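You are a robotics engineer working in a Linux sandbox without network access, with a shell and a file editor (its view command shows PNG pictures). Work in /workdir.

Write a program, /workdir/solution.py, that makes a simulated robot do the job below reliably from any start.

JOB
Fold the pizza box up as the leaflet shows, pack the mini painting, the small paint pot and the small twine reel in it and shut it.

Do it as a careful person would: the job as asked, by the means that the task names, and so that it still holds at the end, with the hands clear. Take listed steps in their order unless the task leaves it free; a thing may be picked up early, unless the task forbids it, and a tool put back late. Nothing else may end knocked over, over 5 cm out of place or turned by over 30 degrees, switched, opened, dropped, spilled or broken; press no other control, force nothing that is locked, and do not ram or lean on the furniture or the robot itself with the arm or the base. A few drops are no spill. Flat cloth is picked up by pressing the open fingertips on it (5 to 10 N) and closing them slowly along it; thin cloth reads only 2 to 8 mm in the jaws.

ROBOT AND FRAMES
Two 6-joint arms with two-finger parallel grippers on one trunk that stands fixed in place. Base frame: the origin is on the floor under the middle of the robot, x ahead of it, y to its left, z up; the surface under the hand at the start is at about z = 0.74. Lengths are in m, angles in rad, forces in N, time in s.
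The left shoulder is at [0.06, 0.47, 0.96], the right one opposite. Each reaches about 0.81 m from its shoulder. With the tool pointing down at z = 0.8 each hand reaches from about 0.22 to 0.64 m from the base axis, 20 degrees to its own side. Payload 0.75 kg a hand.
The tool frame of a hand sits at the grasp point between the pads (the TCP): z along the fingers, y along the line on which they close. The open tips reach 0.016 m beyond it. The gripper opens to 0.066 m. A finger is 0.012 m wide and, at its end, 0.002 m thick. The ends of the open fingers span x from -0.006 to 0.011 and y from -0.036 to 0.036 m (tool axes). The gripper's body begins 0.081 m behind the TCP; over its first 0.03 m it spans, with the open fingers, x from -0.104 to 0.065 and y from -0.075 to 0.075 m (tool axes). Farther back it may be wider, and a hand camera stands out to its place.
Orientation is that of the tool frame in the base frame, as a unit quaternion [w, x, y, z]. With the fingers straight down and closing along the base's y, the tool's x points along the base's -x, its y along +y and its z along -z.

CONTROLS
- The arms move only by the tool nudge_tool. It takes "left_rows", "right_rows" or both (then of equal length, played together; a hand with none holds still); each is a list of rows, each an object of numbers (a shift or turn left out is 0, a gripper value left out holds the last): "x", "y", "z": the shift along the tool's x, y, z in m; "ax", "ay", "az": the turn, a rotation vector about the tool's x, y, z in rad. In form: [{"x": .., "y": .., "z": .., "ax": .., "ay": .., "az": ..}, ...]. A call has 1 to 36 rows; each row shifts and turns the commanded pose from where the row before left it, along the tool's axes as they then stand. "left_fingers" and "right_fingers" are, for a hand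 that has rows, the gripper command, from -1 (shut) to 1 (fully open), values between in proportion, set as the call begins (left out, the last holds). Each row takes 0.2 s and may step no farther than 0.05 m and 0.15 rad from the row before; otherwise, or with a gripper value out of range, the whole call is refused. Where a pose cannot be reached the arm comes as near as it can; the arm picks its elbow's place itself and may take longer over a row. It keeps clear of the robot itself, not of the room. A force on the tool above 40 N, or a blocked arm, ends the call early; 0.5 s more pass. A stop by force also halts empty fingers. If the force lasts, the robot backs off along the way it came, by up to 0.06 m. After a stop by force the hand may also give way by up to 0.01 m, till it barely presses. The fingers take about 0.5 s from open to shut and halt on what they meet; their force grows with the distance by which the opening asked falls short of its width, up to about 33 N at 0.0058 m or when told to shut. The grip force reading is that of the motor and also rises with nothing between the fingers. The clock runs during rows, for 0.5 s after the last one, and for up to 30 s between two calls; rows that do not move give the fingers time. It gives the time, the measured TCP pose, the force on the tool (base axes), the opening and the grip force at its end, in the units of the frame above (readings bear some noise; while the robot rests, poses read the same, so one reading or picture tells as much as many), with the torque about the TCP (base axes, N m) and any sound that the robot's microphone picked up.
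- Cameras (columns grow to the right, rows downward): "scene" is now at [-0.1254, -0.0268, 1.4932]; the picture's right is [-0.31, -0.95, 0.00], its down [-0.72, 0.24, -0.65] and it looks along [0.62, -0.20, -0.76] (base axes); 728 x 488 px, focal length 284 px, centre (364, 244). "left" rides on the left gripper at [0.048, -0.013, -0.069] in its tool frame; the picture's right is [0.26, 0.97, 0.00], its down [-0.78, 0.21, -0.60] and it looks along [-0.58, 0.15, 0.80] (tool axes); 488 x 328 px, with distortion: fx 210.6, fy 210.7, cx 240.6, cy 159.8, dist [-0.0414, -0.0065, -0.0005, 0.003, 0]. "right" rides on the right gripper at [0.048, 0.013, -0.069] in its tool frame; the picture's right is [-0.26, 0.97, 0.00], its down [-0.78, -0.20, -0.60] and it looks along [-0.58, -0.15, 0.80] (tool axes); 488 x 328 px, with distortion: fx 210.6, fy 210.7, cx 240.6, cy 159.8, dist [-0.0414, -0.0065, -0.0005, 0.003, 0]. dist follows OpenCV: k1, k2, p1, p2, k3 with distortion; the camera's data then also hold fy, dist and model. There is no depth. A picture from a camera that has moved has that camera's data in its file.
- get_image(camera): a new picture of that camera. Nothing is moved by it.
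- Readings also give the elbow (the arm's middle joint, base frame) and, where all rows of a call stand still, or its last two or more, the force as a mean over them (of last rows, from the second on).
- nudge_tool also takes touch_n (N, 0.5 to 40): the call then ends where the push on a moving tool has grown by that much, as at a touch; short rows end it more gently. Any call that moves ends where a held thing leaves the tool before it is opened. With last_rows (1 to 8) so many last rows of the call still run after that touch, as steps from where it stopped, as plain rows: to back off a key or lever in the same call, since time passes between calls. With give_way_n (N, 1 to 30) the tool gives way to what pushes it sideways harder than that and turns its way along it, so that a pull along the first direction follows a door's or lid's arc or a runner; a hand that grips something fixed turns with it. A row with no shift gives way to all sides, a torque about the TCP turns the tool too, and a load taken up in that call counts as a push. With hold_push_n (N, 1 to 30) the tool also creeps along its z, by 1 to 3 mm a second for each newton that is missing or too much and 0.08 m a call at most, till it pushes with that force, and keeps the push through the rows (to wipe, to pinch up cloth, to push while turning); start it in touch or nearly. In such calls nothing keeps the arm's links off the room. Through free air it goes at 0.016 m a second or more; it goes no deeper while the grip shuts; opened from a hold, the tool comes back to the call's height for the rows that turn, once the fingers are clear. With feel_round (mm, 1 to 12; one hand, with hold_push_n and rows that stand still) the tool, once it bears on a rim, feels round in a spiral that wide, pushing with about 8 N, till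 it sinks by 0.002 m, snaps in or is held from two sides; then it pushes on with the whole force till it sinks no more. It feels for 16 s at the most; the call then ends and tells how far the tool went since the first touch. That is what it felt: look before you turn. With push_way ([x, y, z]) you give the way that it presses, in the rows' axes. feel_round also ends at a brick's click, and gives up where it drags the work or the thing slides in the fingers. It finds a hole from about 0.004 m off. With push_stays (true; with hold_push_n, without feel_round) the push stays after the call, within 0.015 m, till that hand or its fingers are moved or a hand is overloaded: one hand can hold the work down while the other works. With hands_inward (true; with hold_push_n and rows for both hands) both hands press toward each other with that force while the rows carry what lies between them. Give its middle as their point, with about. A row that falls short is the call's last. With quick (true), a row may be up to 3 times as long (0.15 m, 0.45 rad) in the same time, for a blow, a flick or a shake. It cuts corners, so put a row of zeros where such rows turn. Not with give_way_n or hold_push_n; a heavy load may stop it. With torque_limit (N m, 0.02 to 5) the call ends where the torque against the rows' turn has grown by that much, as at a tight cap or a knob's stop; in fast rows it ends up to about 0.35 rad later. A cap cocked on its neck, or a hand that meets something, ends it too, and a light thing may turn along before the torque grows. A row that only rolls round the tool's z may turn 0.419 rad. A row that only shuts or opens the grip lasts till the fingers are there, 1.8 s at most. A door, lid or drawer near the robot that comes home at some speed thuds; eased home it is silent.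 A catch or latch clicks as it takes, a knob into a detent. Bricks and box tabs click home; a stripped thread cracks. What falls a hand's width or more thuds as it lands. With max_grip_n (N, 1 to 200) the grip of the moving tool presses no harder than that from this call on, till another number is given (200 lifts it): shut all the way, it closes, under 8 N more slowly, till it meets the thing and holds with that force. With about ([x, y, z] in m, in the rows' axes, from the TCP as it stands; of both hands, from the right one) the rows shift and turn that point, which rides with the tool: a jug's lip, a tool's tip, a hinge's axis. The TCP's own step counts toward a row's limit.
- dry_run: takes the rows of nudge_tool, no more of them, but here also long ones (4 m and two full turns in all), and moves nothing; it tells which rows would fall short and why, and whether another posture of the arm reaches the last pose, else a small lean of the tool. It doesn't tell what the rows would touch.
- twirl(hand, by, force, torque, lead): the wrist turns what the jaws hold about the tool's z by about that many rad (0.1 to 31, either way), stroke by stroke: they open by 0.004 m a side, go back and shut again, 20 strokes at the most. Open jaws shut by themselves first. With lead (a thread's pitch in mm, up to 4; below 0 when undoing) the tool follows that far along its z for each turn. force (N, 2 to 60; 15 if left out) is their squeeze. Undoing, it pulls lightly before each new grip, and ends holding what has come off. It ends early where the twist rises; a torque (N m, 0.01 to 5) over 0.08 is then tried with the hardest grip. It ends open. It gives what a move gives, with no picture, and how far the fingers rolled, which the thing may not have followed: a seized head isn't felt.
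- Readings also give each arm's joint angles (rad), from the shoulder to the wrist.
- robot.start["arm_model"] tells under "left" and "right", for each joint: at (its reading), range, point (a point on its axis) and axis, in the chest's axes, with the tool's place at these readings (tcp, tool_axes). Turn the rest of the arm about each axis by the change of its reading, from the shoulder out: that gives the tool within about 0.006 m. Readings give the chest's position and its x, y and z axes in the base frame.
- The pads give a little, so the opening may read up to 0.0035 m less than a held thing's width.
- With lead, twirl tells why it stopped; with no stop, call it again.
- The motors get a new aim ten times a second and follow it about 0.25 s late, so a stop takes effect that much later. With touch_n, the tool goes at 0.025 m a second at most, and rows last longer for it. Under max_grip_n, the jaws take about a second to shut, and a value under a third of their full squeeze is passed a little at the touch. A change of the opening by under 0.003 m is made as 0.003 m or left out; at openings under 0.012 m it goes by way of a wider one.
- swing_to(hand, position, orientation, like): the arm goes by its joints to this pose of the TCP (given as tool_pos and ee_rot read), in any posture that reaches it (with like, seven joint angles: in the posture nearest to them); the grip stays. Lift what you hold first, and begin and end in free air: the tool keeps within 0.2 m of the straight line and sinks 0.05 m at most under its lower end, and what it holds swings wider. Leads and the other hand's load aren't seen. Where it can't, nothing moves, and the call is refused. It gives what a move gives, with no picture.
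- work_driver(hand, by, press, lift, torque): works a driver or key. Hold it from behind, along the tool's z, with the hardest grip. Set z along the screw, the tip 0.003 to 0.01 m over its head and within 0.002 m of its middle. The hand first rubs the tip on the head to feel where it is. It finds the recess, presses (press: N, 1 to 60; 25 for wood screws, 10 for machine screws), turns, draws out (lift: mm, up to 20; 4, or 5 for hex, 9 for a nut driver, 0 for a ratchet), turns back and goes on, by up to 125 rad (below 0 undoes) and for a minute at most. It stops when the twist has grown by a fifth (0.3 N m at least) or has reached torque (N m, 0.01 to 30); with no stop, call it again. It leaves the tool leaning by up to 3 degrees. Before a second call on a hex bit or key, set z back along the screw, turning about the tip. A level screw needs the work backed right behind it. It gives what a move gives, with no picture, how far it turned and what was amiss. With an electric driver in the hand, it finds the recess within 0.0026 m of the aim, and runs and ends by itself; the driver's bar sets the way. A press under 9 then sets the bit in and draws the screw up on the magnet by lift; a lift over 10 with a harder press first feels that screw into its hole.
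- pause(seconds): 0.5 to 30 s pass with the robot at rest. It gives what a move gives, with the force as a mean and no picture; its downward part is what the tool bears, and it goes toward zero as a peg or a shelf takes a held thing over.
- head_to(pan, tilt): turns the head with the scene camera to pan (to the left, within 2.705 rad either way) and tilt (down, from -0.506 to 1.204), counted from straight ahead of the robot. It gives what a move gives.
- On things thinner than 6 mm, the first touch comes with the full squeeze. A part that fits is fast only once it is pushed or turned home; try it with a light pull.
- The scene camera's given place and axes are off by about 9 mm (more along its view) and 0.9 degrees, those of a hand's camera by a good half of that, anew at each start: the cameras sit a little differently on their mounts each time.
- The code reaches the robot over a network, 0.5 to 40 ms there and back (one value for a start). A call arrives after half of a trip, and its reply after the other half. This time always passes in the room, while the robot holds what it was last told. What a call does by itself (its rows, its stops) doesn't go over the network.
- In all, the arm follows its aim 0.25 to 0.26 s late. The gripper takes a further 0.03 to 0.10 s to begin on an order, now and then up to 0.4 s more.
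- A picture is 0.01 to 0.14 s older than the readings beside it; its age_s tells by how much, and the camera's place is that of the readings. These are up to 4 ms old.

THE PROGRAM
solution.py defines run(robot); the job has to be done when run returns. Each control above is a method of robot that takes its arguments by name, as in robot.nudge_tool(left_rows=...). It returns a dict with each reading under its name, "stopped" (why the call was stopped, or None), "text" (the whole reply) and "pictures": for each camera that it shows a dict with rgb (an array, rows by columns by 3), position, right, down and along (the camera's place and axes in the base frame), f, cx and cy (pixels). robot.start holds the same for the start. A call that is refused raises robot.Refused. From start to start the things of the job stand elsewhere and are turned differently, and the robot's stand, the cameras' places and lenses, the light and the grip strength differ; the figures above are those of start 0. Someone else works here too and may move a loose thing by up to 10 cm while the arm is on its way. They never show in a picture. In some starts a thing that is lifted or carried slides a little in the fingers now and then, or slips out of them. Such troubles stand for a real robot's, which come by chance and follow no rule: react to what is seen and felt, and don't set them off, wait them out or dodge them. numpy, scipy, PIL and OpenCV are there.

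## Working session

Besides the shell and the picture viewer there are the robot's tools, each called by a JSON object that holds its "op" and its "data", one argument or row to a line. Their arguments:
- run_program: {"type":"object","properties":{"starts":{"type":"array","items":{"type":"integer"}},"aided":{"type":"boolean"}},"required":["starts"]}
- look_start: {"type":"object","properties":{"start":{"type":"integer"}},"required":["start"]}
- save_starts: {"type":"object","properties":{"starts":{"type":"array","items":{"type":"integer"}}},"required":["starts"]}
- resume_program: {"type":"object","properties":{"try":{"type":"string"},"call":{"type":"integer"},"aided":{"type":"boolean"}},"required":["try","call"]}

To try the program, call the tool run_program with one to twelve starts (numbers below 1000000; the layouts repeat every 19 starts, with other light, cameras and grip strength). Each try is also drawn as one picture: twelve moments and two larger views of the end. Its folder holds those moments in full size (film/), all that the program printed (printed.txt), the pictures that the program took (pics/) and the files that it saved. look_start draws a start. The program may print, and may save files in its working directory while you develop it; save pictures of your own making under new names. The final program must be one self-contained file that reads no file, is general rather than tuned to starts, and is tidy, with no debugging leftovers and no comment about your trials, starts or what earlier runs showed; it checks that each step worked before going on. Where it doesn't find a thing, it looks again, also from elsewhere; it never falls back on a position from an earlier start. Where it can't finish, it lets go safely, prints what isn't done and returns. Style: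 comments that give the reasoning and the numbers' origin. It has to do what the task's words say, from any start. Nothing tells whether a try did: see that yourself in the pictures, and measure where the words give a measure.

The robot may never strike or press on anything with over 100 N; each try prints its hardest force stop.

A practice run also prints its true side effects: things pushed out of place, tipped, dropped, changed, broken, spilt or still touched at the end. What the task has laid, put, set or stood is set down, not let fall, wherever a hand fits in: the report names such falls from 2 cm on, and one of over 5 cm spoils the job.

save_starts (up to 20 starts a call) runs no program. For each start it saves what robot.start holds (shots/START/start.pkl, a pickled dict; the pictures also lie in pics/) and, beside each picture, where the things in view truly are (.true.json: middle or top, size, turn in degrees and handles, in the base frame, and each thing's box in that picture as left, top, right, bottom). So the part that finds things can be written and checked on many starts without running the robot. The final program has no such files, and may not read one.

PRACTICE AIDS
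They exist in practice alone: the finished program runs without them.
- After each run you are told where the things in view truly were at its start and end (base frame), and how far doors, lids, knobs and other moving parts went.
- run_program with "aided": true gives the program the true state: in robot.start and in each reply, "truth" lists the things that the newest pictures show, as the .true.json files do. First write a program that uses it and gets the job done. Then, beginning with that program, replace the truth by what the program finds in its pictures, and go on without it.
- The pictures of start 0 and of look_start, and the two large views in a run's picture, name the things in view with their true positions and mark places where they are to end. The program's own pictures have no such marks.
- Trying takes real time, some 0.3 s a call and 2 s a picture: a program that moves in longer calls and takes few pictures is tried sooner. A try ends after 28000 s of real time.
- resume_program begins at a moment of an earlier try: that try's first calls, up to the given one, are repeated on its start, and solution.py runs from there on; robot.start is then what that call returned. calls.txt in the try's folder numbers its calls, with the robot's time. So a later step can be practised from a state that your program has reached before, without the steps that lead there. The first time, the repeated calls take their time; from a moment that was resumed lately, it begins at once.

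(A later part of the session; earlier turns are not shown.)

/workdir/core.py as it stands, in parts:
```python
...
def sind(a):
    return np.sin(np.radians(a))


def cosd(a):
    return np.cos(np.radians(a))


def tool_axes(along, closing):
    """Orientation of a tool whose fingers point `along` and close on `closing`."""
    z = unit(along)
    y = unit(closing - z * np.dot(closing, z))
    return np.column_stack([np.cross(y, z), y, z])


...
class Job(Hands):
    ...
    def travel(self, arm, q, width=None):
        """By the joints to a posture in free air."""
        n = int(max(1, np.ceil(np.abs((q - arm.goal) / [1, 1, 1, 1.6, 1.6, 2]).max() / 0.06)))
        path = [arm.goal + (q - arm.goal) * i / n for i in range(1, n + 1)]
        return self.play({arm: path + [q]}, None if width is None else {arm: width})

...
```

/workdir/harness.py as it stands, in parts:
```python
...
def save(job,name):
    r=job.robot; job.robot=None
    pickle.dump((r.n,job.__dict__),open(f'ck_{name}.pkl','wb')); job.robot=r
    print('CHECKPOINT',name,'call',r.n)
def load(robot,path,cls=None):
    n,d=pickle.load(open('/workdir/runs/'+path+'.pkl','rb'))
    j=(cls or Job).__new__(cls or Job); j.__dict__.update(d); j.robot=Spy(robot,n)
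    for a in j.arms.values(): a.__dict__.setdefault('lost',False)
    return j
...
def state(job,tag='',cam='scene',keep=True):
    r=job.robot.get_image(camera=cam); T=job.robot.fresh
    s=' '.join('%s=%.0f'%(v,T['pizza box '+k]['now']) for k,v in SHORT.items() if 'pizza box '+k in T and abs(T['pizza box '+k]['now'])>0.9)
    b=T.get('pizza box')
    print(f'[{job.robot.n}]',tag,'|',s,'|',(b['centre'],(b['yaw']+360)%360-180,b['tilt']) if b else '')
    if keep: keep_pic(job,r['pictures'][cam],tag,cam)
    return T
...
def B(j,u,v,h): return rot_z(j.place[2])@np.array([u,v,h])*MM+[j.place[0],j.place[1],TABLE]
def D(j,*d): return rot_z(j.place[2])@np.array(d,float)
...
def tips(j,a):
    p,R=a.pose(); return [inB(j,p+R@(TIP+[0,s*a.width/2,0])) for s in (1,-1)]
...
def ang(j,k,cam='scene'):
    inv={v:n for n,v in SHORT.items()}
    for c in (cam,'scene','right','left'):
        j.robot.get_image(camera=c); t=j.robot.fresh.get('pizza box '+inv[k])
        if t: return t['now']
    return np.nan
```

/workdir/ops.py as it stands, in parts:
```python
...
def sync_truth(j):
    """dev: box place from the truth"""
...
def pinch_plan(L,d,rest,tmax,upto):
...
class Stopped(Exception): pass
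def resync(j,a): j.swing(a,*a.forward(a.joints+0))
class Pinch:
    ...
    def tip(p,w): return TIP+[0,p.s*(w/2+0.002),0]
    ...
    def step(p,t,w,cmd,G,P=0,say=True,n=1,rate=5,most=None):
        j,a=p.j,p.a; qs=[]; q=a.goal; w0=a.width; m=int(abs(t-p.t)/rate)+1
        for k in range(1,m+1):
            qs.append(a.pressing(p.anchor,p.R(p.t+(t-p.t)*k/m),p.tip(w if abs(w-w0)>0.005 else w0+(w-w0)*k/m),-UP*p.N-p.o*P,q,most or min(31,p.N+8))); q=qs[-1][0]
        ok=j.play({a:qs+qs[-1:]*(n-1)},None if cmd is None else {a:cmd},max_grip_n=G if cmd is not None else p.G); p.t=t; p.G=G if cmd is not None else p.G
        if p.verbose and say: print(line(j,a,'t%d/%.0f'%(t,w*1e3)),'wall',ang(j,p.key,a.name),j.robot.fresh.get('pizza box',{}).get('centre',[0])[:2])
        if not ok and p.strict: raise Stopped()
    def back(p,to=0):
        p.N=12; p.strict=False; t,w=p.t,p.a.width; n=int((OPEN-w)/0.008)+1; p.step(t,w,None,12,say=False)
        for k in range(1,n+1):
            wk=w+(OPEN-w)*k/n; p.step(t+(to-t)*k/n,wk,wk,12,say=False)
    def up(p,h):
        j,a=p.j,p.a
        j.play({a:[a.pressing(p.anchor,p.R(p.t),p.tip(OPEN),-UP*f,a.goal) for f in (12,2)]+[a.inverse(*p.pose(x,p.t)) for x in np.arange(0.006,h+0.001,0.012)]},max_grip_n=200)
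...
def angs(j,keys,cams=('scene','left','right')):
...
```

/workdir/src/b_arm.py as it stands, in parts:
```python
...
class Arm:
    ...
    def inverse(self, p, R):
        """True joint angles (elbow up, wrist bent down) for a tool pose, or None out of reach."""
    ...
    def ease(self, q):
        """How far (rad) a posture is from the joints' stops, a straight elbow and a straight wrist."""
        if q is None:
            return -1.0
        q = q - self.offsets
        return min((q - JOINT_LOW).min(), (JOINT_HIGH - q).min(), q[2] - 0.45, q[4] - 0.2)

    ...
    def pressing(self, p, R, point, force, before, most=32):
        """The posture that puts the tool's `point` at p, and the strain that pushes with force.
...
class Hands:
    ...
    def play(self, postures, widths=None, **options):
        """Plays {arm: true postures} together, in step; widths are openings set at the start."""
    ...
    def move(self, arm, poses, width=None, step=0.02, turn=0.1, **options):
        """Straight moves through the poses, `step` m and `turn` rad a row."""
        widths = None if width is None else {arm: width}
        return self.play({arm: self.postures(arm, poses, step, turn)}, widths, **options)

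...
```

{"op": "resume_program", "data": {
  "try": "055_start12",
  "call": 482,
  "aided": true
}}

```text
start 12: the program ran to its end; ended at 665 s after 54 calls; force stops 1, the hardest at 40 N; side effects: none; picture: runs/057_start12/film.png
truly, at the start (base frame, m): pizza box middle [0.368, -0.109, 0.741], turned 165.0 degrees; mini painting middle [0.455, 0.193, 0.752], turned -92.0 degrees; pizza box inside top [0.367, -0.11, 0.743], turned 165.0 degrees; small paint pot middle [0.365, 0.197, 0.754], turned -92.0 degrees; small twine reel middle [0.288, 0.199, 0.754], turned -92.0 degrees; pizza box right side middle [0.256, -0.079, 0.741], turned to 0.0 degrees (shut 90.0, open 0.0); pizza box right front ear middle [0.287, 0.039, 0.741], turned to -0.0 degrees (shut 90.0, open 0.0); pizza box front wall middle [0.399, 0.008, 0.741], turned to -0.0 degrees (shut 90.0, open 0.0); pizza box right back ear middle [0.226, -0.196, 0.741], turned to 0.0 degrees (shut 90.0, open 0.0); pizza box wall top middle [0.406, 0.034, 0.741], turned to -0.0 degrees (shut 90.0, open 0.0); pizza box inner wall middle [0.412, 0.06, 0.741], turned to 0.0 degrees (shut 90.0, open 0.0); pizza box back wall middle [0.337, -0.226, 0.741], turned to -0.0 degrees (shut 90.0, open 0.0); pizza box left side middle [0.48, -0.138, 0.741], turned to 0.0 degrees (shut 90.0, open 0.0); pizza box left front ear middle [0.511, -0.02, 0.741], turned to -0.0 degrees (shut 90.0, open 0.0); pizza box left back ear middle [0.449, -0.255, 0.741], turned to 0.0 degrees (shut 90.0, open 0.0); kit tray middle [0.375, 0.196, 0.745], turned -92.0 degrees
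truly, at the end (base frame, m): pizza box middle [0.386, -0.12, 0.742], turned 178.0 degrees; mini painting middle [0.455, 0.193, 0.752], turned -92.0 degrees; pizza box inside top [0.386, -0.122, 0.743], turned 178.0 degrees; small paint pot middle [0.365, 0.197, 0.754], turned -92.0 degrees; small twine reel middle [0.288, 0.199, 0.754], turned -92.0 degrees; pizza box lid flap middle [0.377, -0.467, 0.744], turned to 6.2 degrees (shut 90.0, open 0.0); pizza box lid middle [0.38, -0.357, 0.741], turned to 0.1 degrees (shut 90.0, open 0.0); pizza box left lid wing middle [0.486, -0.363, 0.742], turned to 1.4 degrees (shut 90.0, open 0.0); pizza box right lid wing middle [0.274, -0.357, 0.742], turned to 1.4 degrees (shut 90.0, open 0.0); pizza box back wall middle [0.383, -0.241, 0.742], turned to -0.1 degrees (shut 90.0, open 0.0); pizza box left back ear middle [0.449, -0.215, 0.766], turned to 90.8 degrees (shut 90.0, open 0.0); pizza box right back ear middle [0.319, -0.212, 0.766], turned to 90.4 degrees (shut 90.0, open 0.0); kit tray middle [0.375, 0.196, 0.745], turned -92.0 degrees; yellow t-shirt middle [0.515, 0.455, 0.762], its own corners (two of the hem, then the upper outer ends) [[0.566, 0.478, 0.743], [0.511, 0.449, 0.742], [0.483, 0.517, 0.741], [0.559, 0.34, 0.741]], the middle of its top edge [0.47, 0.42, 0.742], 22% lying open; pizza box left side middle [0.478, -0.123, 0.766], turned to 88.8 degrees (shut 90.0, open 0.0); pizza box right side middle [0.295, -0.118, 0.766], turned to 90.0 degrees (shut 90.0, open 0.0)
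truly, parts that move: pizza box right side turns from 90 (shut) to 0 (open) degrees: 0 at the start, 0 to 90 on the way, 90 at the end; pizza box right front ear turns from 90 (shut) to 0 (open) degrees: -0 at the start, -0 to -0 on the way, -0 at the end; pizza box front wall turns from 90 (shut) to 0 (open) degrees: -0 at the start, -0 to -0 on the way, -0 at the end; pizza box right back ear turns from 90 (shut) to 0 (open) degrees: 0 at the start, 0 to 90.5 on the way, 90.4 at the end; pizza box wall top turns from 90 (shut) to 0 (open) degrees: -0 at the start, -0 to 82.4 on the way, 82.4 at the end; pizza box inner wall turns from 90 (shut) to 0 (open) degrees: 0 at the start, 0 to 96.6 on the way, 96.6 at the end; pizza box back wall turns from 90 (shut) to 0 (open) degrees: -0 at the start, -0.4 to -0 on the way, -0.1 at the end; pizza box left side turns from 90 (shut) to 0 (open) degrees: 0 at the start, 0 to 88.9 on the way, 88.8 at the end
down [[69.5, -251.0, 3.2], [133.4, -251.5, 0.4]] w 63.9 [-8. -2. 34.] 0.0  [  2.  30.   8.  -2. -18.  -6.]
catch [[71.4, -251.1, 3.1], [129.4, -251.4, 1.0]] w 58.0 [ 3.  0. 21.] 9.1  [  6.  16.  12.  -1. -10.   1.]
squeeze [[72.0, -251.1, 3.3], [129.0, -251.5, 0.9]] w 57.0 [-1. -1. 23.] 18.8  [ 8. 34.  6.  1. 10. -5.]
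6 [[70.3, -251.1, 3.5], [126.5, -251.4, 9.0]] w 56.4 [13.  3. 18.] 17.6 fW=12 [11. 15. 27. -6.  4.  5.]
12 [[69.8, -251.6, 3.5], [114.0, -251.7, 11.8]] w 45.0 [ 9.  2. 20.] 0.1 fW=1 [ 7. 17. 23. -4.  1.  3.]
17 [[67.5, -252.1, 3.5], [109.8, -252.3, 15.6]] w 44.0 [14.  3. 19.] 0.1 fW=1 [  9.  19.  28. -10.  13.  12.]
rest [[71.0, -250.9, 7.3], [136.7, -250.9, 7.1]] w 65.7 [-1. -1. -6.] 0.1 fW=1 [ -4. -36. -11.   6.   3.  -5.]
[ 381. -121.   -2.]
down [[-135.9, -250.3, -0.1], [-71.1, -250.5, 2.8]] w 64.8 [ 0.  2. 23.] 0.0  [-3. 20. 12.  0.  7. -4.]
catch [[-128.9, -251.5, 0.5], [-73.1, -250.8, 2.9]] w 55.8 [-0.  0. 16.] 2.6  [-7. 21.  2. 10.  6.  0.]
squeeze [[-128.2, -251.6, 0.6], [-77.8, -251.5, 2.9]] w 50.5 [-3.  1. 18.] 14.2  [-11.   8.   5.   3. -10.  -3.]
6 [[-127.3, -251.7, 7.9], [-79.6, -251.5, 2.6]] w 48.0 [-16.  -3.  28.] 15.6 nW=11 [-16.  18. -18.  -1.  -9.  -5.]
   [509] STOPPED stopped in row 5 (right hand): the force on the tool passed its limit at 40 N (the readings are from after the stop); the commanded pose is now the measured one
rest [[-136.2, -250.1, 9.7], [-70.2, -250.1, 11.2]] w 66.0 [ 4.  2. -6.] 0.0 nW=1 [ 4. -9. -6.  3. 24. -1.]
[ 386. -120.   -1.]
down [[-0.6, -308.4, 3.9], [-0.6, -374.0, 0.5]] w 65.7 [ 3.  1. 29.] 0.1  [-3. 25. 13. -3. -9. -5.]
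catch [[-0.3, -318.0, 3.0], [-0.3, -373.8, 0.5]] w 55.8 [ 1. -5. 31.] 7.3  [21. 24. 11.  9. -4.  9.]
squeeze [[-0.6, -321.5, 3.2], [-0.6, -369.2, 0.9]] w 47.7 [ 2. -5. 15.] 14.0  [ 20.  13.  12.   8.  -4. -11.]
6 [[-0.4, -321.7, 3.2], [-0.4, -368.6, 7.9]] w 47.1 [-4. -9. 19.] 12.1 P=11 [40. 13.  0.  1.  6. 19.]
12 [[-0.5, -321.9, 3.4], [-0.5, -367.7, 13.1]] w 46.8 [-5. -9. 24.] 10.7 P=18 [38. 23. -2. 11. -3. 12.]
17 [[-0.3, -321.8, 3.4], [-0.3, -366.4, 16.7]] w 46.5 [ -7. -11.  28.] 9.3 P=24 [ 41.  22.  -2.   7. -11.  20.]
rest [[-1.7, -317.0, 7.4], [-1.5, -383.0, 7.1]] w 66.0 [ 7.  1. -6.] 0.2 P=6 [ -3. -28.  -2.  -4.   9.   5.]
[ 386. -120.   -2.]
CHECKPOINT one call 536
```

```bash
cd /workdir; cat > solution.py <<'EOF'
import sys; sys.path.insert(0,'/workdir')
from ops import *
def run(robot):
    j=load(robot,'055_start12/ck_over'); a=j.arms['right']; l=j.arms['left']
    def say(tag,key=None):
        print(tag,[t.round(1).tolist() for t in tips(j,a)],'w %.1f'%(a.width*1e3),np.round(j.robot.last['right_contact_force']),j.robot.last['right_grip_force'],angs(j,[key],('right','scene')) if key else '')
    for crease,out,key in (((87,-250),(1,0),'fW'),((-87,-250),(-1,0),'nW'),((0,-327.4),(0,-1),'P')):
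        best=[]
        for s in (1,-1):
            p=Pinch(j,a,crease,out,40,key,s,False); p.anchor=B(j,*crease,3)-p.o*0.02; best.append((min(a.ease(a.inverse(*p.pose(0,t))) for t in (0,25,50)),s))
        p=Pinch(j,a,crease,out,40,key,max(best)[1],False)
        try:
            W=0.056; d=7; t=-3.8; N=22
            p.anchor=B(j,*crease,3)-p.o*(d+2+2)*MM; p.N=N; p.t=t; p.strict=True
            pose=lambda h:(p.anchor+UP*h-p.R(t)@p.tip(W),p.R(t))
            j.travel(a,a.inverse(*pose(0.075)),W); j.move(a,[pose(0.006)],W,0.012,max_grip_n=200)
            j.play({a:[a.pressing(p.anchor,p.R(t),p.tip(W),-UP*f,a.goal) for f in np.linspace(4,N,4)]}); say('down')
            p.anchor+=p.o*0.002
            p.step(p.t,0.047,0.036,13,n=3,P=4); say('catch')
            P,R=a.pose(); p.anchor[:2]=(P+R@p.tip(a.width))[:2]
            for t in (6,13,20,27): p.step(t,a.width-0.0003,None,13,P=5,rate=1.8); say(t,key)
        except Stopped: pass
        p.back(); p.up(0.006); say('rest',key); print(sync_truth(j))
        j.move(a,[p.pose(0.08)])
        if a.lost: resync(j,a)
    save(j,'one')
EOF
```

```text
(no output)
```

{"op": "resume_program", "data": {
  "try": "055_start12",
  "call": 482,
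  "aided": true
}}

```text
start 12: the program ran to its end; ended at 674 s after 64 calls; force stops 0; side effects: none; picture: runs/058_start12/film.png
truly, at the start (base frame, m): pizza box middle [0.368, -0.109, 0.741], turned 165.0 degrees; mini painting middle [0.455, 0.193, 0.752], turned -92.0 degrees; pizza box inside top [0.367, -0.11, 0.743], turned 165.0 degrees; small paint pot middle [0.365, 0.197, 0.754], turned -92.0 degrees; small twine reel middle [0.288, 0.199, 0.754], turned -92.0 degrees; pizza box right side middle [0.256, -0.079, 0.741], turned to 0.0 degrees (shut 90.0, open 0.0); pizza box right front ear middle [0.287, 0.039, 0.741], turned to -0.0 degrees (shut 90.0, open 0.0); pizza box front wall middle [0.399, 0.008, 0.741], turned to -0.0 degrees (shut 90.0, open 0.0); pizza box right back ear middle [0.226, -0.196, 0.741], turned to 0.0 degrees (shut 90.0, open 0.0); pizza box wall top middle [0.406, 0.034, 0.741], turned to -0.0 degrees (shut 90.0, open 0.0); pizza box inner wall middle [0.412, 0.06, 0.741], turned to 0.0 degrees (shut 90.0, open 0.0); pizza box back wall middle [0.337, -0.226, 0.741], turned to -0.0 degrees (shut 90.0, open 0.0); pizza box left side middle [0.48, -0.138, 0.741], turned to 0.0 degrees (shut 90.0, open 0.0); pizza box left front ear middle [0.511, -0.02, 0.741], turned to -0.0 degrees (shut 90.0, open 0.0); pizza box left back ear middle [0.449, -0.255, 0.741], turned to 0.0 degrees (shut 90.0, open 0.0); kit tray middle [0.375, 0.196, 0.745], turned -92.0 degrees
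truly, at the end (base frame, m): pizza box middle [0.385, -0.116, 0.742], turned 179.0 degrees; mini painting middle [0.455, 0.193, 0.752], turned -92.0 degrees; pizza box inside top [0.385, -0.118, 0.743], turned 179.0 degrees; small paint pot middle [0.365, 0.197, 0.754], turned -92.0 degrees; small twine reel middle [0.288, 0.199, 0.754], turned -92.0 degrees; pizza box lid flap middle [0.378, -0.463, 0.742], turned to 0.1 degrees (shut 90.0, open 0.0); pizza box lid middle [0.381, -0.352, 0.741], turned to 0.0 degrees (shut 90.0, open 0.0); pizza box left lid wing middle [0.486, -0.358, 0.742], turned to 1.0 degrees (shut 90.0, open 0.0); pizza box right lid wing middle [0.275, -0.354, 0.745], turned to 9.5 degrees (shut 90.0, open 0.0); pizza box back wall middle [0.383, -0.237, 0.742], turned to -0.0 degrees (shut 90.0, open 0.0); pizza box left back ear middle [0.448, -0.21, 0.766], turned to 90.8 degrees (shut 90.0, open 0.0); pizza box right back ear middle [0.319, -0.208, 0.765], turned to 90.4 degrees (shut 90.0, open 0.0); kit tray middle [0.375, 0.196, 0.745], turned -92.0 degrees; yellow t-shirt middle [0.515, 0.455, 0.762], its own corners (two of the hem, then the upper outer ends) [[0.566, 0.478, 0.743], [0.511, 0.449, 0.742], [0.483, 0.517, 0.741], [0.559, 0.34, 0.741]], the middle of its top edge [0.47, 0.42, 0.742], 22% lying open; pizza box left side middle [0.477, -0.118, 0.766], turned to 88.8 degrees (shut 90.0, open 0.0); pizza box right side middle [0.294, -0.114, 0.766], turned to 90.0 degrees (shut 90.0, open 0.0)
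truly, parts that move: pizza box right side turns from 90 (shut) to 0 (open) degrees: 0 at the start, 0 to 90 on the way, 90 at the end; pizza box right front ear turns from 90 (shut) to 0 (open) degrees: -0 at the start, -0 to 89.6 on the way, 89.6 at the end; pizza box front wall turns from 90 (shut) to 0 (open) degrees: -0 at the start, -0 to -0 on the way, -0 at the end; pizza box right back ear turns from 90 (shut) to 0 (open) degrees: 0 at the start, 0 to 90.5 on the way, 90.4 at the end; pizza box wall top turns from 90 (shut) to 0 (open) degrees: -0 at the start, -0 to -0 on the way, -0 at the end; pizza box inner wall turns from 90 (shut) to 0 (open) degrees: 0 at the start, 0 to 96.6 on the way, 96.6 at the end; pizza box back wall turns from 90 (shut) to 0 (open) degrees: -0 at the start, -0.2 to -0 on the way, -0 at the end; pizza box left side turns from 90 (shut) to 0 (open) degrees: 0 at the start, 0 to 88.9 on the way, 88.8 at the end
down [[80.0, -250.9, 3.7], [134.8, -251.0, 0.6]] w 54.9 [-4. -2. 25.] 0.0 
catch [[82.9, -251.2, 3.4], [128.1, -251.2, 0.9]] w 45.3 [13.  1. 14.] 11.1 
6 [[78.7, -251.3, 3.4], [123.6, -251.5, 7.4]] w 45.0 [11.  0. 18.] 12.5 fW=10
13 [[77.3, -251.5, 3.5], [120.9, -251.6, 12.7]] w 44.6 [12.  2. 17.] 11.8 fW=16
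20 [[77.9, -251.5, 3.6], [110.6, -251.3, 14.4]] w 34.4 [ 6.  2. 17.] 0.0 fW=1
27 [[78.2, -251.4, 3.9], [108.7, -251.7, 19.1]] w 34.1 [ 2.  1. 17.] 0.1 fW=1
rest [[82.5, -251.3, 7.4], [148.5, -251.1, 7.0]] w 66.0 [-1. -0. -5.] 0.1 fW=1
[ 381. -121.   -1.]
down [[-136.0, -251.8, -0.0], [-80.6, -251.8, 3.1]] w 55.5 [ 0.  2. 26.] 0.2 
catch [[-130.2, -251.9, 0.2], [-84.0, -252.0, 2.7]] w 46.2 [-10.  -0.  21.] 12.4 
6 [[-127.9, -252.3, 6.7], [-85.3, -252.1, 2.7]] w 42.8 [-9. -1. 15.] 11.5 nW=10
13 [[-126.4, -252.3, 11.9], [-84.9, -252.2, 2.9]] w 42.5 [-17.  -3.  27.] 13.4 nW=17
20 [[-122.0, -252.0, 16.6], [-82.1, -252.0, 3.0]] w 42.2 [-17.  -2.  30.] 11.8 nW=24
27 [[-119.3, -251.8, 21.2], [-82.0, -251.8, 3.2]] w 41.5 [-18.  -4.  34.] 12.7 nW=32
rest [[-149.7, -252.0, 11.3], [-83.7, -251.7, 11.4]] w 66.0 [ 4.  2. -6.] 0.1 nW=10
[ 387. -123.   -1.]
down [[-0.1, -319.9, 4.1], [-0.2, -375.3, 0.6]] w 55.5 [ 0.  1. 28.] 0.1 
catch [[-0.5, -325.1, 3.2], [-0.5, -361.3, 0.9]] w 36.3 [-0. -6. 17.] 1.6 
6 [[-0.4, -325.2, 3.6], [-0.4, -359.7, 7.1]] w 34.7 [-3. -7. 20.] 0.0 P=0
13 [[-0.2, -325.4, 3.5], [-0.2, -358.7, 11.0]] w 34.1 [-5. -8. 22.] 0.2 P=0
20 [[0.3, -325.3, 3.7], [0.4, -357.0, 14.7]] w 33.5 [-10.  -8.  28.] 0.1 P=0
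27 [[0.3, -325.1, 3.8], [0.6, -354.7, 18.1]] w 32.9 [-11. -10.  30.] 0.0 P=0
rest [[-1.6, -326.5, 7.2], [-1.8, -392.5, 7.0]] w 66.0 [ 5.  0. -6.] 0.1 P=0
[ 385. -116.   -1.]
CHECKPOINT one call 546
```

```bash
cd /workdir; cat > solution.py <<'EOF'
import sys; sys.path.insert(0,'/workdir')
from ops import *
def run(robot):
    j=load(robot,'055_start12/ck_over'); a=j.arms['right']; l=j.arms['left']
    def say(tag,key=None):
        print(tag,[t.round(1).tolist() for t in tips(j,a)],'w %.1f'%(a.width*1e3),np.round(j.robot.last['right_contact_force']),j.robot.last['right_grip_force'],angs(j,[key],('right','scene')) if key else '')
    for crease,out,key in (((87,-250),(1,0),'fW'),((-87,-250),(-1,0),'nW'),((0,-327.4),(0,-1),'P')):
        best=[]
        for s in (1,-1):
            p=Pinch(j,a,crease,out,40,key,s,False); p.anchor=B(j,*crease,3)-p.o*0.02; best.append((min(a.ease(a.inverse(*p.pose(0,t))) for t in (0,25,50)),s))
        p=Pinch(j,a,crease,out,40,key,max(best)[1],False)
        try:
            W=0.064; d=17; t=-4.6; N=25
            p.anchor=B(j,*crease,3)-p.o*(d+3+2)*MM; p.N=N; p.t=t; p.strict=True
            pose=lambda h:(p.anchor+UP*h-p.R(t)@p.tip(W),p.R(t))
            j.travel(a,a.inverse(*pose(0.075)),W); j.move(a,[pose(0.006)],W,0.012,max_grip_n=200)
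            j.play({a:[a.pressing(p.anchor,p.R(t),p.tip(W),-UP*f,a.goal) for f in np.linspace(4,N,4)]}); say('down')
            p.anchor+=p.o*0.003
            p.step(-4.9,0.057,0.050,9,n=3,P=2); say('catch')
            P,R=a.pose(); p.anchor[:2]=(P+R@p.tip(a.width))[:2]
            p.step(-3.5,a.width,a.width-0.013,16,P=5,n=1); say('squeeze')
            for t in (6,13,20): p.step(t,a.width-0.0003,None,16,P=5,rate=1.8); say(t,key)
        except Stopped: pass
        p.back(); p.up(0.006); say('rest',key); print(sync_truth(j))
        j.move(a,[p.pose(0.08)])
        if a.lost: resync(j,a)
    save(j,'one')
EOF
```

```text
(no output)
```

{"op": "resume_program", "data": {
  "try": "055_start12",
  "call": 482,
  "aided": true
}}

```text
start 12: the program ran to its end; ended at 660 s after 50 calls; force stops 1, the hardest at 42 N; side effects: none; picture: runs/059_start12/film.png
truly, at the start (base frame, m): pizza box middle [0.368, -0.109, 0.741], turned 165.0 degrees; mini painting middle [0.455, 0.193, 0.752], turned -92.0 degrees; pizza box inside top [0.367, -0.11, 0.743], turned 165.0 degrees; small paint pot middle [0.365, 0.197, 0.754], turned -92.0 degrees; small twine reel middle [0.288, 0.199, 0.754], turned -92.0 degrees; pizza box right side middle [0.256, -0.079, 0.741], turned to 0.0 degrees (shut 90.0, open 0.0); pizza box right front ear middle [0.287, 0.039, 0.741], turned to -0.0 degrees (shut 90.0, open 0.0); pizza box front wall middle [0.399, 0.008, 0.741], turned to -0.0 degrees (shut 90.0, open 0.0); pizza box right back ear middle [0.226, -0.196, 0.741], turned to 0.0 degrees (shut 90.0, open 0.0); pizza box wall top middle [0.406, 0.034, 0.741], turned to -0.0 degrees (shut 90.0, open 0.0); pizza box inner wall middle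 [0.412, 0.06, 0.741], turned to 0.0 degrees (shut 90.0, open 0.0); pizza box back wall middle [0.337, -0.226, 0.741], turned to -0.0 degrees (shut 90.0, open 0.0); pizza box left side middle [0.48, -0.138, 0.741], turned to 0.0 degrees (shut 90.0, open 0.0); pizza box left front ear middle [0.511, -0.02, 0.741], turned to -0.0 degrees (shut 90.0, open 0.0); pizza box left back ear middle [0.449, -0.255, 0.741], turned to 0.0 degrees (shut 90.0, open 0.0); kit tray middle [0.375, 0.196, 0.745], turned -92.0 degrees
truly, at the end (base frame, m): pizza box middle [0.382, -0.109, 0.741], turned 177.0 degrees; mini painting middle [0.455, 0.193, 0.752], turned -92.0 degrees; pizza box inside top [0.382, -0.111, 0.743], turned 177.0 degrees; small paint pot middle [0.365, 0.197, 0.754], turned -92.0 degrees; small twine reel middle [0.288, 0.199, 0.754], turned -92.0 degrees; pizza box lid flap middle [0.365, -0.456, 0.742], turned to 0.1 degrees (shut 90.0, open 0.0); pizza box lid middle [0.371, -0.345, 0.742], turned to -0.0 degrees (shut 90.0, open 0.0); pizza box left lid wing middle [0.476, -0.353, 0.744], turned to 6.4 degrees (shut 90.0, open 0.0); pizza box right lid wing middle [0.265, -0.343, 0.742], turned to 0.3 degrees (shut 90.0, open 0.0); pizza box back wall middle [0.376, -0.23, 0.742], turned to 0.0 degrees (shut 90.0, open 0.0); pizza box left back ear middle [0.442, -0.205, 0.766], turned to 90.8 degrees (shut 90.0, open 0.0); pizza box right back ear middle [0.313, -0.199, 0.765], turned to 90.4 degrees (shut 90.0, open 0.0); kit tray middle [0.375, 0.196, 0.745], turned -92.0 degrees; yellow t-shirt middle [0.515, 0.455, 0.762], its own corners (two of the hem, then the upper outer ends) [[0.566, 0.478, 0.743], [0.511, 0.449, 0.742], [0.483, 0.517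, 0.741], [0.559, 0.34, 0.741]], the middle of its top edge [0.47, 0.42, 0.742], 22% lying open; pizza box left side middle [0.474, -0.113, 0.766], turned to 88.9 degrees (shut 90.0, open 0.0); pizza box right side middle [0.29, -0.105, 0.766], turned to 90.0 degrees (shut 90.0, open 0.0)
truly, parts that move: pizza box right side turns from 90 (shut) to 0 (open) degrees: 0 at the start, 0 to 90 on the way, 90 at the end; pizza box right front ear turns from 90 (shut) to 0 (open) degrees: -0 at the start, -0 to -0 on the way, -0 at the end; pizza box front wall turns from 90 (shut) to 0 (open) degrees: -0 at the start, -0 to -0 on the way, -0 at the end; pizza box right back ear turns from 90 (shut) to 0 (open) degrees: 0 at the start, 0 to 90.5 on the way, 90.4 at the end; pizza box wall top turns from 90 (shut) to 0 (open) degrees: -0 at the start, -0 to 82.4 on the way, 82.4 at the end; pizza box inner wall turns from 90 (shut) to 0 (open) degrees: 0 at the start, 0 to 96.6 on the way, 96.6 at the end; pizza box back wall turns from 90 (shut) to 0 (open) degrees: -0 at the start, -0.1 to -0 on the way, 0 at the end; pizza box left side turns from 90 (shut) to 0 (open) degrees: 0 at the start, 0 to 88.9 on the way, 88.9 at the end
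down [[68.3, -251.4, 4.8], [131.3, -251.7, 0.4]] w 63.2 [-9. -2. 36.] 0.0 
catch [[79.8, -251.4, 3.7], [130.9, -251.6, 0.8]] w 51.2 [ 2. -1. 20.] 2.8 
squeeze [[83.0, -251.7, 3.4], [128.3, -251.7, 0.9]] w 45.3 [ 3.  0. 20.] 15.4 
6 [[76.5, -252.1, 3.4], [121.3, -252.3, 7.4]] w 45.0 [14.  1. 18.] 13.8 fW=10
13 [[74.7, -252.6, 3.5], [118.1, -252.8, 12.5]] w 44.3 [13.  2. 18.] 15.1 fW=17
20 [[74.2, -252.6, 3.7], [115.8, -252.7, 17.8]] w 44.0 [12.  2. 20.] 13.7 fW=25
rest [[79.8, -251.5, 7.9], [145.5, -251.4, 7.7]] w 65.7 [-0.  0. -5.] 0.1 fW=6
[ 378. -121.   -2.]
down [[-132.8, -250.6, 0.0], [-68.2, -250.5, 5.2]] w 64.8 [-2.  2. 34.] 0.1 
   [505] STOPPED stopped in row 2 (right hand): the force on the tool passed its limit at 42 N (the readings are from after the stop); the commanded pose is now the measured one
rest [[-130.9, -248.9, 11.3], [-65.2, -248.7, 12.3]] w 65.7 [-1. -0. -6.] 0.1 nW=0
[ 378. -121.   -2.]
down [[0.8, -307.2, 5.5], [0.7, -372.4, 0.3]] w 65.4 [-2.  1. 34.] 0.0 
catch [[0.6, -320.3, 4.6], [0.6, -372.2, 0.5]] w 52.1 [-1. -7. 29.] 3.0 
squeeze [[-0.6, -327.4, 2.9], [-0.6, -365.5, 0.6]] w 38.1 [ 0. -6. 16.] 0.1 
6 [[-1.4, -321.0, 3.1], [-1.5, -358.0, 6.9]] w 37.2 [-6. -9. 24.] 0.0 P=0
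13 [[-1.3, -321.0, 3.3], [-1.3, -357.0, 11.4]] w 36.9 [-10.  -8.  28.] 0.2 P=0
20 [[-0.9, -321.0, 3.4], [-0.8, -355.3, 15.3]] w 36.3 [-11. -10.  32.] 0.0 P=0
rest [[0.1, -319.7, 7.1], [0.3, -385.4, 7.3]] w 65.7 [ 6.  1. -5.] 0.0 P=0
[ 382. -109.   -3.]
CHECKPOINT one call 532
```

```bash
cd /workdir; cat >> ops.py <<'EOF'

class Pinch2:
    def __init__(p,j,a,crease,out,L,key,verbose=True):
        p.__dict__.update(j=j,a=a,crease=crease,out=out,L=L,key=key,verbose=verbose,trim=0); p.o=D(j,*out,0)
        p.anchor=B(j,*crease,3)-p.o*0.02
        def ease(s): p.s=s; return min(a.ease(a.inverse(*p.pose(0,t,0.05))) for t in (0,25,50))+0.02*s*(out[0] or 1)
        p.s=max((1,-1),key=ease)
    def R(p,t): return tool_axes(p.o*sind(t)-UP*cosd(t),-p.s*(p.o*cosd(t)+UP*sind(t)))
    def tip(p,w): return TIP+[0,p.s*(w/2+0.002),0]
    def pose(p,h,t,w): return p.anchor+UP*h-p.R(t)@p.tip(w),p.R(t)
    def say(p,tag,pic=False):
        j,a=p.j,p.a
        if p.verbose: print('  ',tag,[t.round(1).tolist() for t in tips(j,a)],'w %.1f'%(a.width*1e3),np.round(j.robot.last['right_contact_force']),j.robot.last['right_grip_force'],'trim %.0f'%p.trim,angs(j,[p.key],('right','scene')) if pic else '')
    def feel(p):
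        f=np.linalg.norm(p.j.robot.last[p.a.name+'_contact_force']); p.trim=max(0,p.trim+(f-31)*(1 if f>31 else 0.5))
    def down(p,d,t,w,N,far):
        j,a=p.j,p.a; p.o=D(j,*p.out,0); p.anchor=B(j,*p.crease,3)-p.o*(d+2)*MM; p.t=t; p.strict=True; p.trim=0
        if far: j.travel(a,a.inverse(*p.pose(0.075,t,w)),w)
        j.move(a,[p.pose(0.006,t,w)],w,0.012,max_grip_n=200)
        ok=j.play({a:[a.pressing(p.anchor,p.R(t),p.tip(w),-UP*f,a.goal,28) for f in np.linspace(4,N,3)]}); p.feel(); p.say('down')
        if not ok: raise Stopped()
    def step(p,t,w,cmd,G,N,P=0,rate=5,n=1,pic=False):
        j,a=p.j,p.a; qs=[]; q=a.goal; w0=a.width; m=max(n,int(abs(t-p.t)/rate)+1)
        for k in range(1,m+1):
            qs.append(a.pressing(p.anchor,p.R(p.t+(t-p.t)*k/m),p.tip(w if abs(w-w0)>0.005 else w0+(w-w0)*k/m),-UP*max(8,N-p.trim)-p.o*P,q,31)); q=qs[-1][0]
        ok=j.play({a:qs},None if cmd is None else {a:cmd},max_grip_n=G); p.t=t; p.feel()
        if p.strict: p.say('t%d'%t,pic)
        if not ok and p.strict: raise Stopped()
    def leave(p):
        j,a=p.j,p.a; p.strict=False; t,w=p.t,a.width; n=int((OPEN-w)/0.008)+1; p.trim=0; p.step(t,w,None,12,12)
        for k in range(1,n+1):
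            wk=w+(OPEN-w)*k/n; p.step(t*(1-k/n),wk,wk,12,12)
        j.play({a:[a.pressing(p.anchor,p.R(0),p.tip(OPEN),-UP*2,a.goal)]+[a.inverse(*p.pose(x,0,OPEN)) for x in np.arange(0.006,0.08,0.012)]},max_grip_n=200)
        if a.lost: resync(j,a)
    def holds(p): return p.j.robot.last[p.a.name+'_grip_force']>5
    def lift(p,r,far=True):
        a=p.a; L=p.L; reach=L*cosd(r); d=min(18,58-reach); w=(d+reach)*MM
        p.down(d+4,-3.1 if r<3 else -1,min(OPEN,w+0.008),25,far); p.anchor+=p.o*0.004
        p.step(p.t-0.3,w,w-0.008,9,25,2,n=3)
        P,R=a.pose(); p.anchor[:2]=(P+R@p.tip(a.width))[:2]
        if a.width>w+0.0035: return
        for k,(t,N,P,G,rate) in enumerate(((6,26,6,18,1.8),(19,26,6,18,1.8),(34,22,3,16,2.5),(50,20,2,14,3))):
            p.step(t,a.width-0.001,(reach-6)*MM if k==0 else None,G,N,P,rate,pic=True)
            if not p.holds(): return
    def fold(p,r,upto):
        a=p.a; d=min(p.L+2,61-p.L*cosd(r)); p.down(d,0,OPEN,17,True)
        for t,w,th in pinch_plan(p.L,d,r,50,upto): p.step(t,max(w*MM,a.width-0.009),max(0,w*MM-0.001),12,17,2)
    def flatten(p,r):
        a=p.a; d=p.L+2; p.down(d,0,OPEN,17,True)
        for t,w,th in pinch_plan(p.L,d,r,36,150): p.step(t,max(w*MM,a.width-0.009),max(0,w*MM-0.001),12,17,2)
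        for t,w in ((36,20),(26,20),(15,20),(5,20)): p.step(t,w*MM,w*MM,200,24,3,pic=True)
def wall2(j,a,crease,out,L,key,want,upto=141,r=0,verbose=True):
    p=Pinch2(j,a,crease,out,L,key,verbose)
    for k in range(9):
        if r>=want: break
        try: p.lift(r) if r<22 else p.fold(r,upto) if r<62 else p.flatten(r)
        except Stopped: pass
        p.leave(); r=ang(j,key,a.name); print(key,'rest',r,sync_truth(j))
EOF
cat > solution.py <<'EOF'
import sys; sys.path.insert(0,'/workdir')
from ops import *
def run(robot):
    j=load(robot,'055_start12/ck_over'); a=j.arms['right']; l=j.arms['left']
    wall2(j,a,(87,-250),(1,0),40,'fW',87); state(j,'fW'); save(j,'fW')
    wall2(j,a,(-87,-250),(-1,0),40,'nW',87); state(j,'nW'); save(j,'nW')
    wall2(j,a,(0,-327.4),(0,-1),40.2,'P',55,125); state(j,'P'); save(j,'P')
EOF
```

```text
(no output)
```

{"op": "resume_program", "data": {
  "try": "055_start12",
  "call": 482,
  "aided": true
}}

```text
start 12: the program ran to its end; ended at 1006 s after 379 calls; force stops 0; side effects: none; picture: runs/060_start12/film.png
truly, at the start (base frame, m): pizza box middle [0.368, -0.109, 0.741], turned 165.0 degrees; mini painting middle [0.455, 0.193, 0.752], turned -92.0 degrees; pizza box inside top [0.367, -0.11, 0.743], turned 165.0 degrees; small paint pot middle [0.365, 0.197, 0.754], turned -92.0 degrees; small twine reel middle [0.288, 0.199, 0.754], turned -92.0 degrees; pizza box right side middle [0.256, -0.079, 0.741], turned to 0.0 degrees (shut 90.0, open 0.0); pizza box right front ear middle [0.287, 0.039, 0.741], turned to -0.0 degrees (shut 90.0, open 0.0); pizza box front wall middle [0.399, 0.008, 0.741], turned to -0.0 degrees (shut 90.0, open 0.0); pizza box right back ear middle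 [0.226, -0.196, 0.741], turned to 0.0 degrees (shut 90.0, open 0.0); pizza box wall top middle [0.406, 0.034, 0.741], turned to -0.0 degrees (shut 90.0, open 0.0); pizza box inner wall middle [0.412, 0.06, 0.741], turned to 0.0 degrees (shut 90.0, open 0.0); pizza box back wall middle [0.337, -0.226, 0.741], turned to -0.0 degrees (shut 90.0, open 0.0); pizza box left side middle [0.48, -0.138, 0.741], turned to 0.0 degrees (shut 90.0, open 0.0); pizza box left front ear middle [0.511, -0.02, 0.741], turned to -0.0 degrees (shut 90.0, open 0.0); pizza box left back ear middle [0.449, -0.255, 0.741], turned to 0.0 degrees (shut 90.0, open 0.0); kit tray middle [0.375, 0.196, 0.745], turned -92.0 degrees
truly, at the end (base frame, m): pizza box middle [0.368, -0.123, 0.741], turned 176.0 degrees; mini painting middle [0.455, 0.193, 0.752], turned -92.0 degrees; pizza box inside top [0.367, -0.125, 0.743], turned 176.0 degrees; small paint pot middle [0.365, 0.197, 0.754], turned -92.0 degrees; small twine reel middle [0.288, 0.199, 0.754], turned -92.0 degrees; pizza box lid flap middle [0.344, -0.47, 0.742], turned to 0.6 degrees (shut 90.0, open 0.0); pizza box lid middle [0.351, -0.359, 0.741], turned to -0.0 degrees (shut 90.0, open 0.0); pizza box left lid wing middle [0.434, -0.368, 0.76], turned to 103.1 degrees (shut 90.0, open 0.0); pizza box right lid wing middle [0.245, -0.355, 0.742], turned to 0.5 degrees (shut 90.0, open 0.0); pizza box back wall middle [0.359, -0.244, 0.741], turned to 0.0 degrees (shut 90.0, open 0.0); pizza box left back ear middle [0.426, -0.22, 0.766], turned to 90.7 degrees (shut 90.0, open 0.0); pizza box right back ear middle [0.297, -0.212, 0.765], turned to 90.3 degrees (shut 90.0, open 0.0); kit tray middle [0.375, 0.196, 0.745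], turned -92.0 degrees; pizza box left side middle [0.459, -0.13, 0.766], turned to 88.8 degrees (shut 90.0, open 0.0); pizza box right side middle [0.276, -0.117, 0.766], turned to 90.0 degrees (shut 90.0, open 0.0); yellow t-shirt middle [0.515, 0.455, 0.762], its own corners (two of the hem, then the upper outer ends) [[0.566, 0.478, 0.743], [0.511, 0.449, 0.742], [0.483, 0.517, 0.741], [0.559, 0.34, 0.741]], the middle of its top edge [0.47, 0.42, 0.742], 22% lying open
truly, parts that move: pizza box right side turns from 90 (shut) to 0 (open) degrees: 0 at the start, 0 to 90 on the way, 90 at the end; pizza box right front ear turns from 90 (shut) to 0 (open) degrees: -0 at the start, -0 to 89.6 on the way, 89.6 at the end; pizza box front wall turns from 90 (shut) to 0 (open) degrees: -0 at the start, -0 to -0 on the way, -0 at the end; pizza box right back ear turns from 90 (shut) to 0 (open) degrees: 0 at the start, 0 to 90.5 on the way, 90.3 at the end; pizza box wall top turns from 90 (shut) to 0 (open) degrees: -0 at the start, -0 to 82.5 on the way, 82.5 at the end; pizza box inner wall turns from 90 (shut) to 0 (open) degrees: 0 at the start, 0 to 96.6 on the way, 96.6 at the end; pizza box back wall turns from 90 (shut) to 0 (open) degrees: -0 at the start, -0.3 to -0 on the way, 0 at the end; pizza box left side turns from 90 (shut) to 0 (open) degrees: 0 at the start, 0 to 88.9 on the way, 88.8 at the end
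 2.] 0.0 trim 0 
   t6 [[-4.0, -298.3, 15.8], [-3.0, -331.1, 18.3]] w 32.9 [-4. -1.  2.] 0.0 trim 0 P=1
P rest 0.6 [ 368. -123.   -4.]
   down [[0.8, -301.3, 16.8], [1.4, -367.1, 11.8]] w 66.0 [1. 0. 1.] 0.0 trim 0 
   t-3 [[-3.5, -305.3, 15.0], [-2.4, -356.6, 10.7]] w 51.5 [-2. -0.  3.] 0.0 trim 0 
   t6 [[-5.6, -300.4, 16.0], [-4.7, -333.8, 18.5]] w 33.5 [-5. -1.  0.] 0.0 trim 0 P=1
P rest 0.6 [ 368. -123.   -4.]
   down [[1.5, -301.3, 16.2], [1.8, -366.8, 11.3]] w 65.7 [ 2. -0.  3.] 0.1 trim 0 
   t-3 [[-0.9, -306.8, 14.7], [-0.1, -357.1, 10.6]] w 50.5 [ 2. -1.  3.] 0.0 trim 0 
   t6 [[-2.8, -299.8, 14.7], [-1.9, -335.3, 17.5]] w 35.7 [-6. -2.  2.] 0.0 trim 0 P=1
P rest 0.6 [ 368. -123.   -4.]
   down [[2.5, -299.6, 15.3], [3.0, -365.1, 10.2]] w 65.7 [ 2. -0.  4.] 0.2 trim 0 
   t-3 [[-0.3, -305.6, 13.3], [0.5, -355.9, 9.4]] w 50.5 [-0. -0.  3.] 0.0 trim 0 
   t6 [[-1.8, -298.2, 15.8], [-0.7, -333.8, 18.5]] w 35.7 [-6. -2.  3.] 0.0 trim 0 P=1
P rest 0.6 [ 368. -123.   -4.]
   down [[3.3, -302.1, 16.1], [3.9, -367.6, 11.1]] w 65.7 [ 2. -0.  2.] 0.1 trim 0 
   t-3 [[-0.1, -305.8, 13.7], [0.8, -356.1, 9.5]] w 50.5 [2. 0. 1.] 0.0 trim 0 
   t6 [[-0.8, -299.9, 16.0], [0.1, -335.5, 18.7]] w 35.7 [-6. -1.  2.] 0.0 trim 0 P=1
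P rest 0.6 [ 368. -123.   -4.]
   down [[1.7, -300.4, 16.3], [2.2, -365.9, 11.2]] w 65.7 [2. 0. 4.] 0.0 trim 0 
   t-3 [[-1.5, -305.8, 13.6], [-0.8, -356.2, 9.7]] w 50.5 [ 2. -0.  1.] 0.0 trim 0 
   t6 [[-3.4, -298.0, 15.4], [-2.4, -333.6, 18.2]] w 35.7 [-3. -2. -0.] 0.0 trim 0 P=1
P rest 0.6 [ 368. -123.   -4.]
   down [[2.8, -301.3, 15.8], [3.2, -366.8, 10.7]] w 65.7 [1. 0. 3.] 0.1 trim 0 
   t-3 [[-0.0, -305.5, 13.9], [0.8, -355.8, 10.0]] w 50.5 [ 0. -1.  2.] 0.1 trim 0 
   t6 [[-0.6, -298.1, 15.5], [0.5, -333.7, 18.3]] w 35.7 [-6. -2.  2.] 0.0 trim 0 P=1
P rest 0.6 [ 368. -123.   -4.]
   down [[4.6, -300.5, 16.3], [5.3, -366.0, 11.2]] w 65.7 [ 2. -0.  3.] 0.1 trim 0 
   t-3 [[0.3, -305.6, 13.9], [1.1, -356.0, 9.9]] w 50.5 [ 2. -0.  2.] 0.1 trim 0 
   t6 [[0.7, -297.8, 16.1], [1.7, -333.4, 18.8]] w 35.7 [-5. -2.  3.] 0.0 trim 0 P=1
P rest 0.6 [ 368. -123.   -4.]
   down [[2.5, -301.6, 16.2], [3.0, -367.1, 11.4]] w 65.7 [2. 0. 4.] 0.0 trim 0 
   t-3 [[-0.7, -305.7, 14.3], [0.2, -356.1, 10.2]] w 50.5 [3. 0. 2.] 0.1 trim 0 
   t6 [[-1.4, -300.0, 14.5], [-0.5, -335.5, 17.4]] w 35.7 [-5. -2.  3.] 0.0 trim 0 P=1
P rest 0.6 [ 368. -123.   -4.]
[861] P | fS=89 nS=90 fBE=91 nBE=90 fW=103 | ([0.368, -0.123, 0.741], -4.0, 0)
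CHECKPOINT P call 861
```

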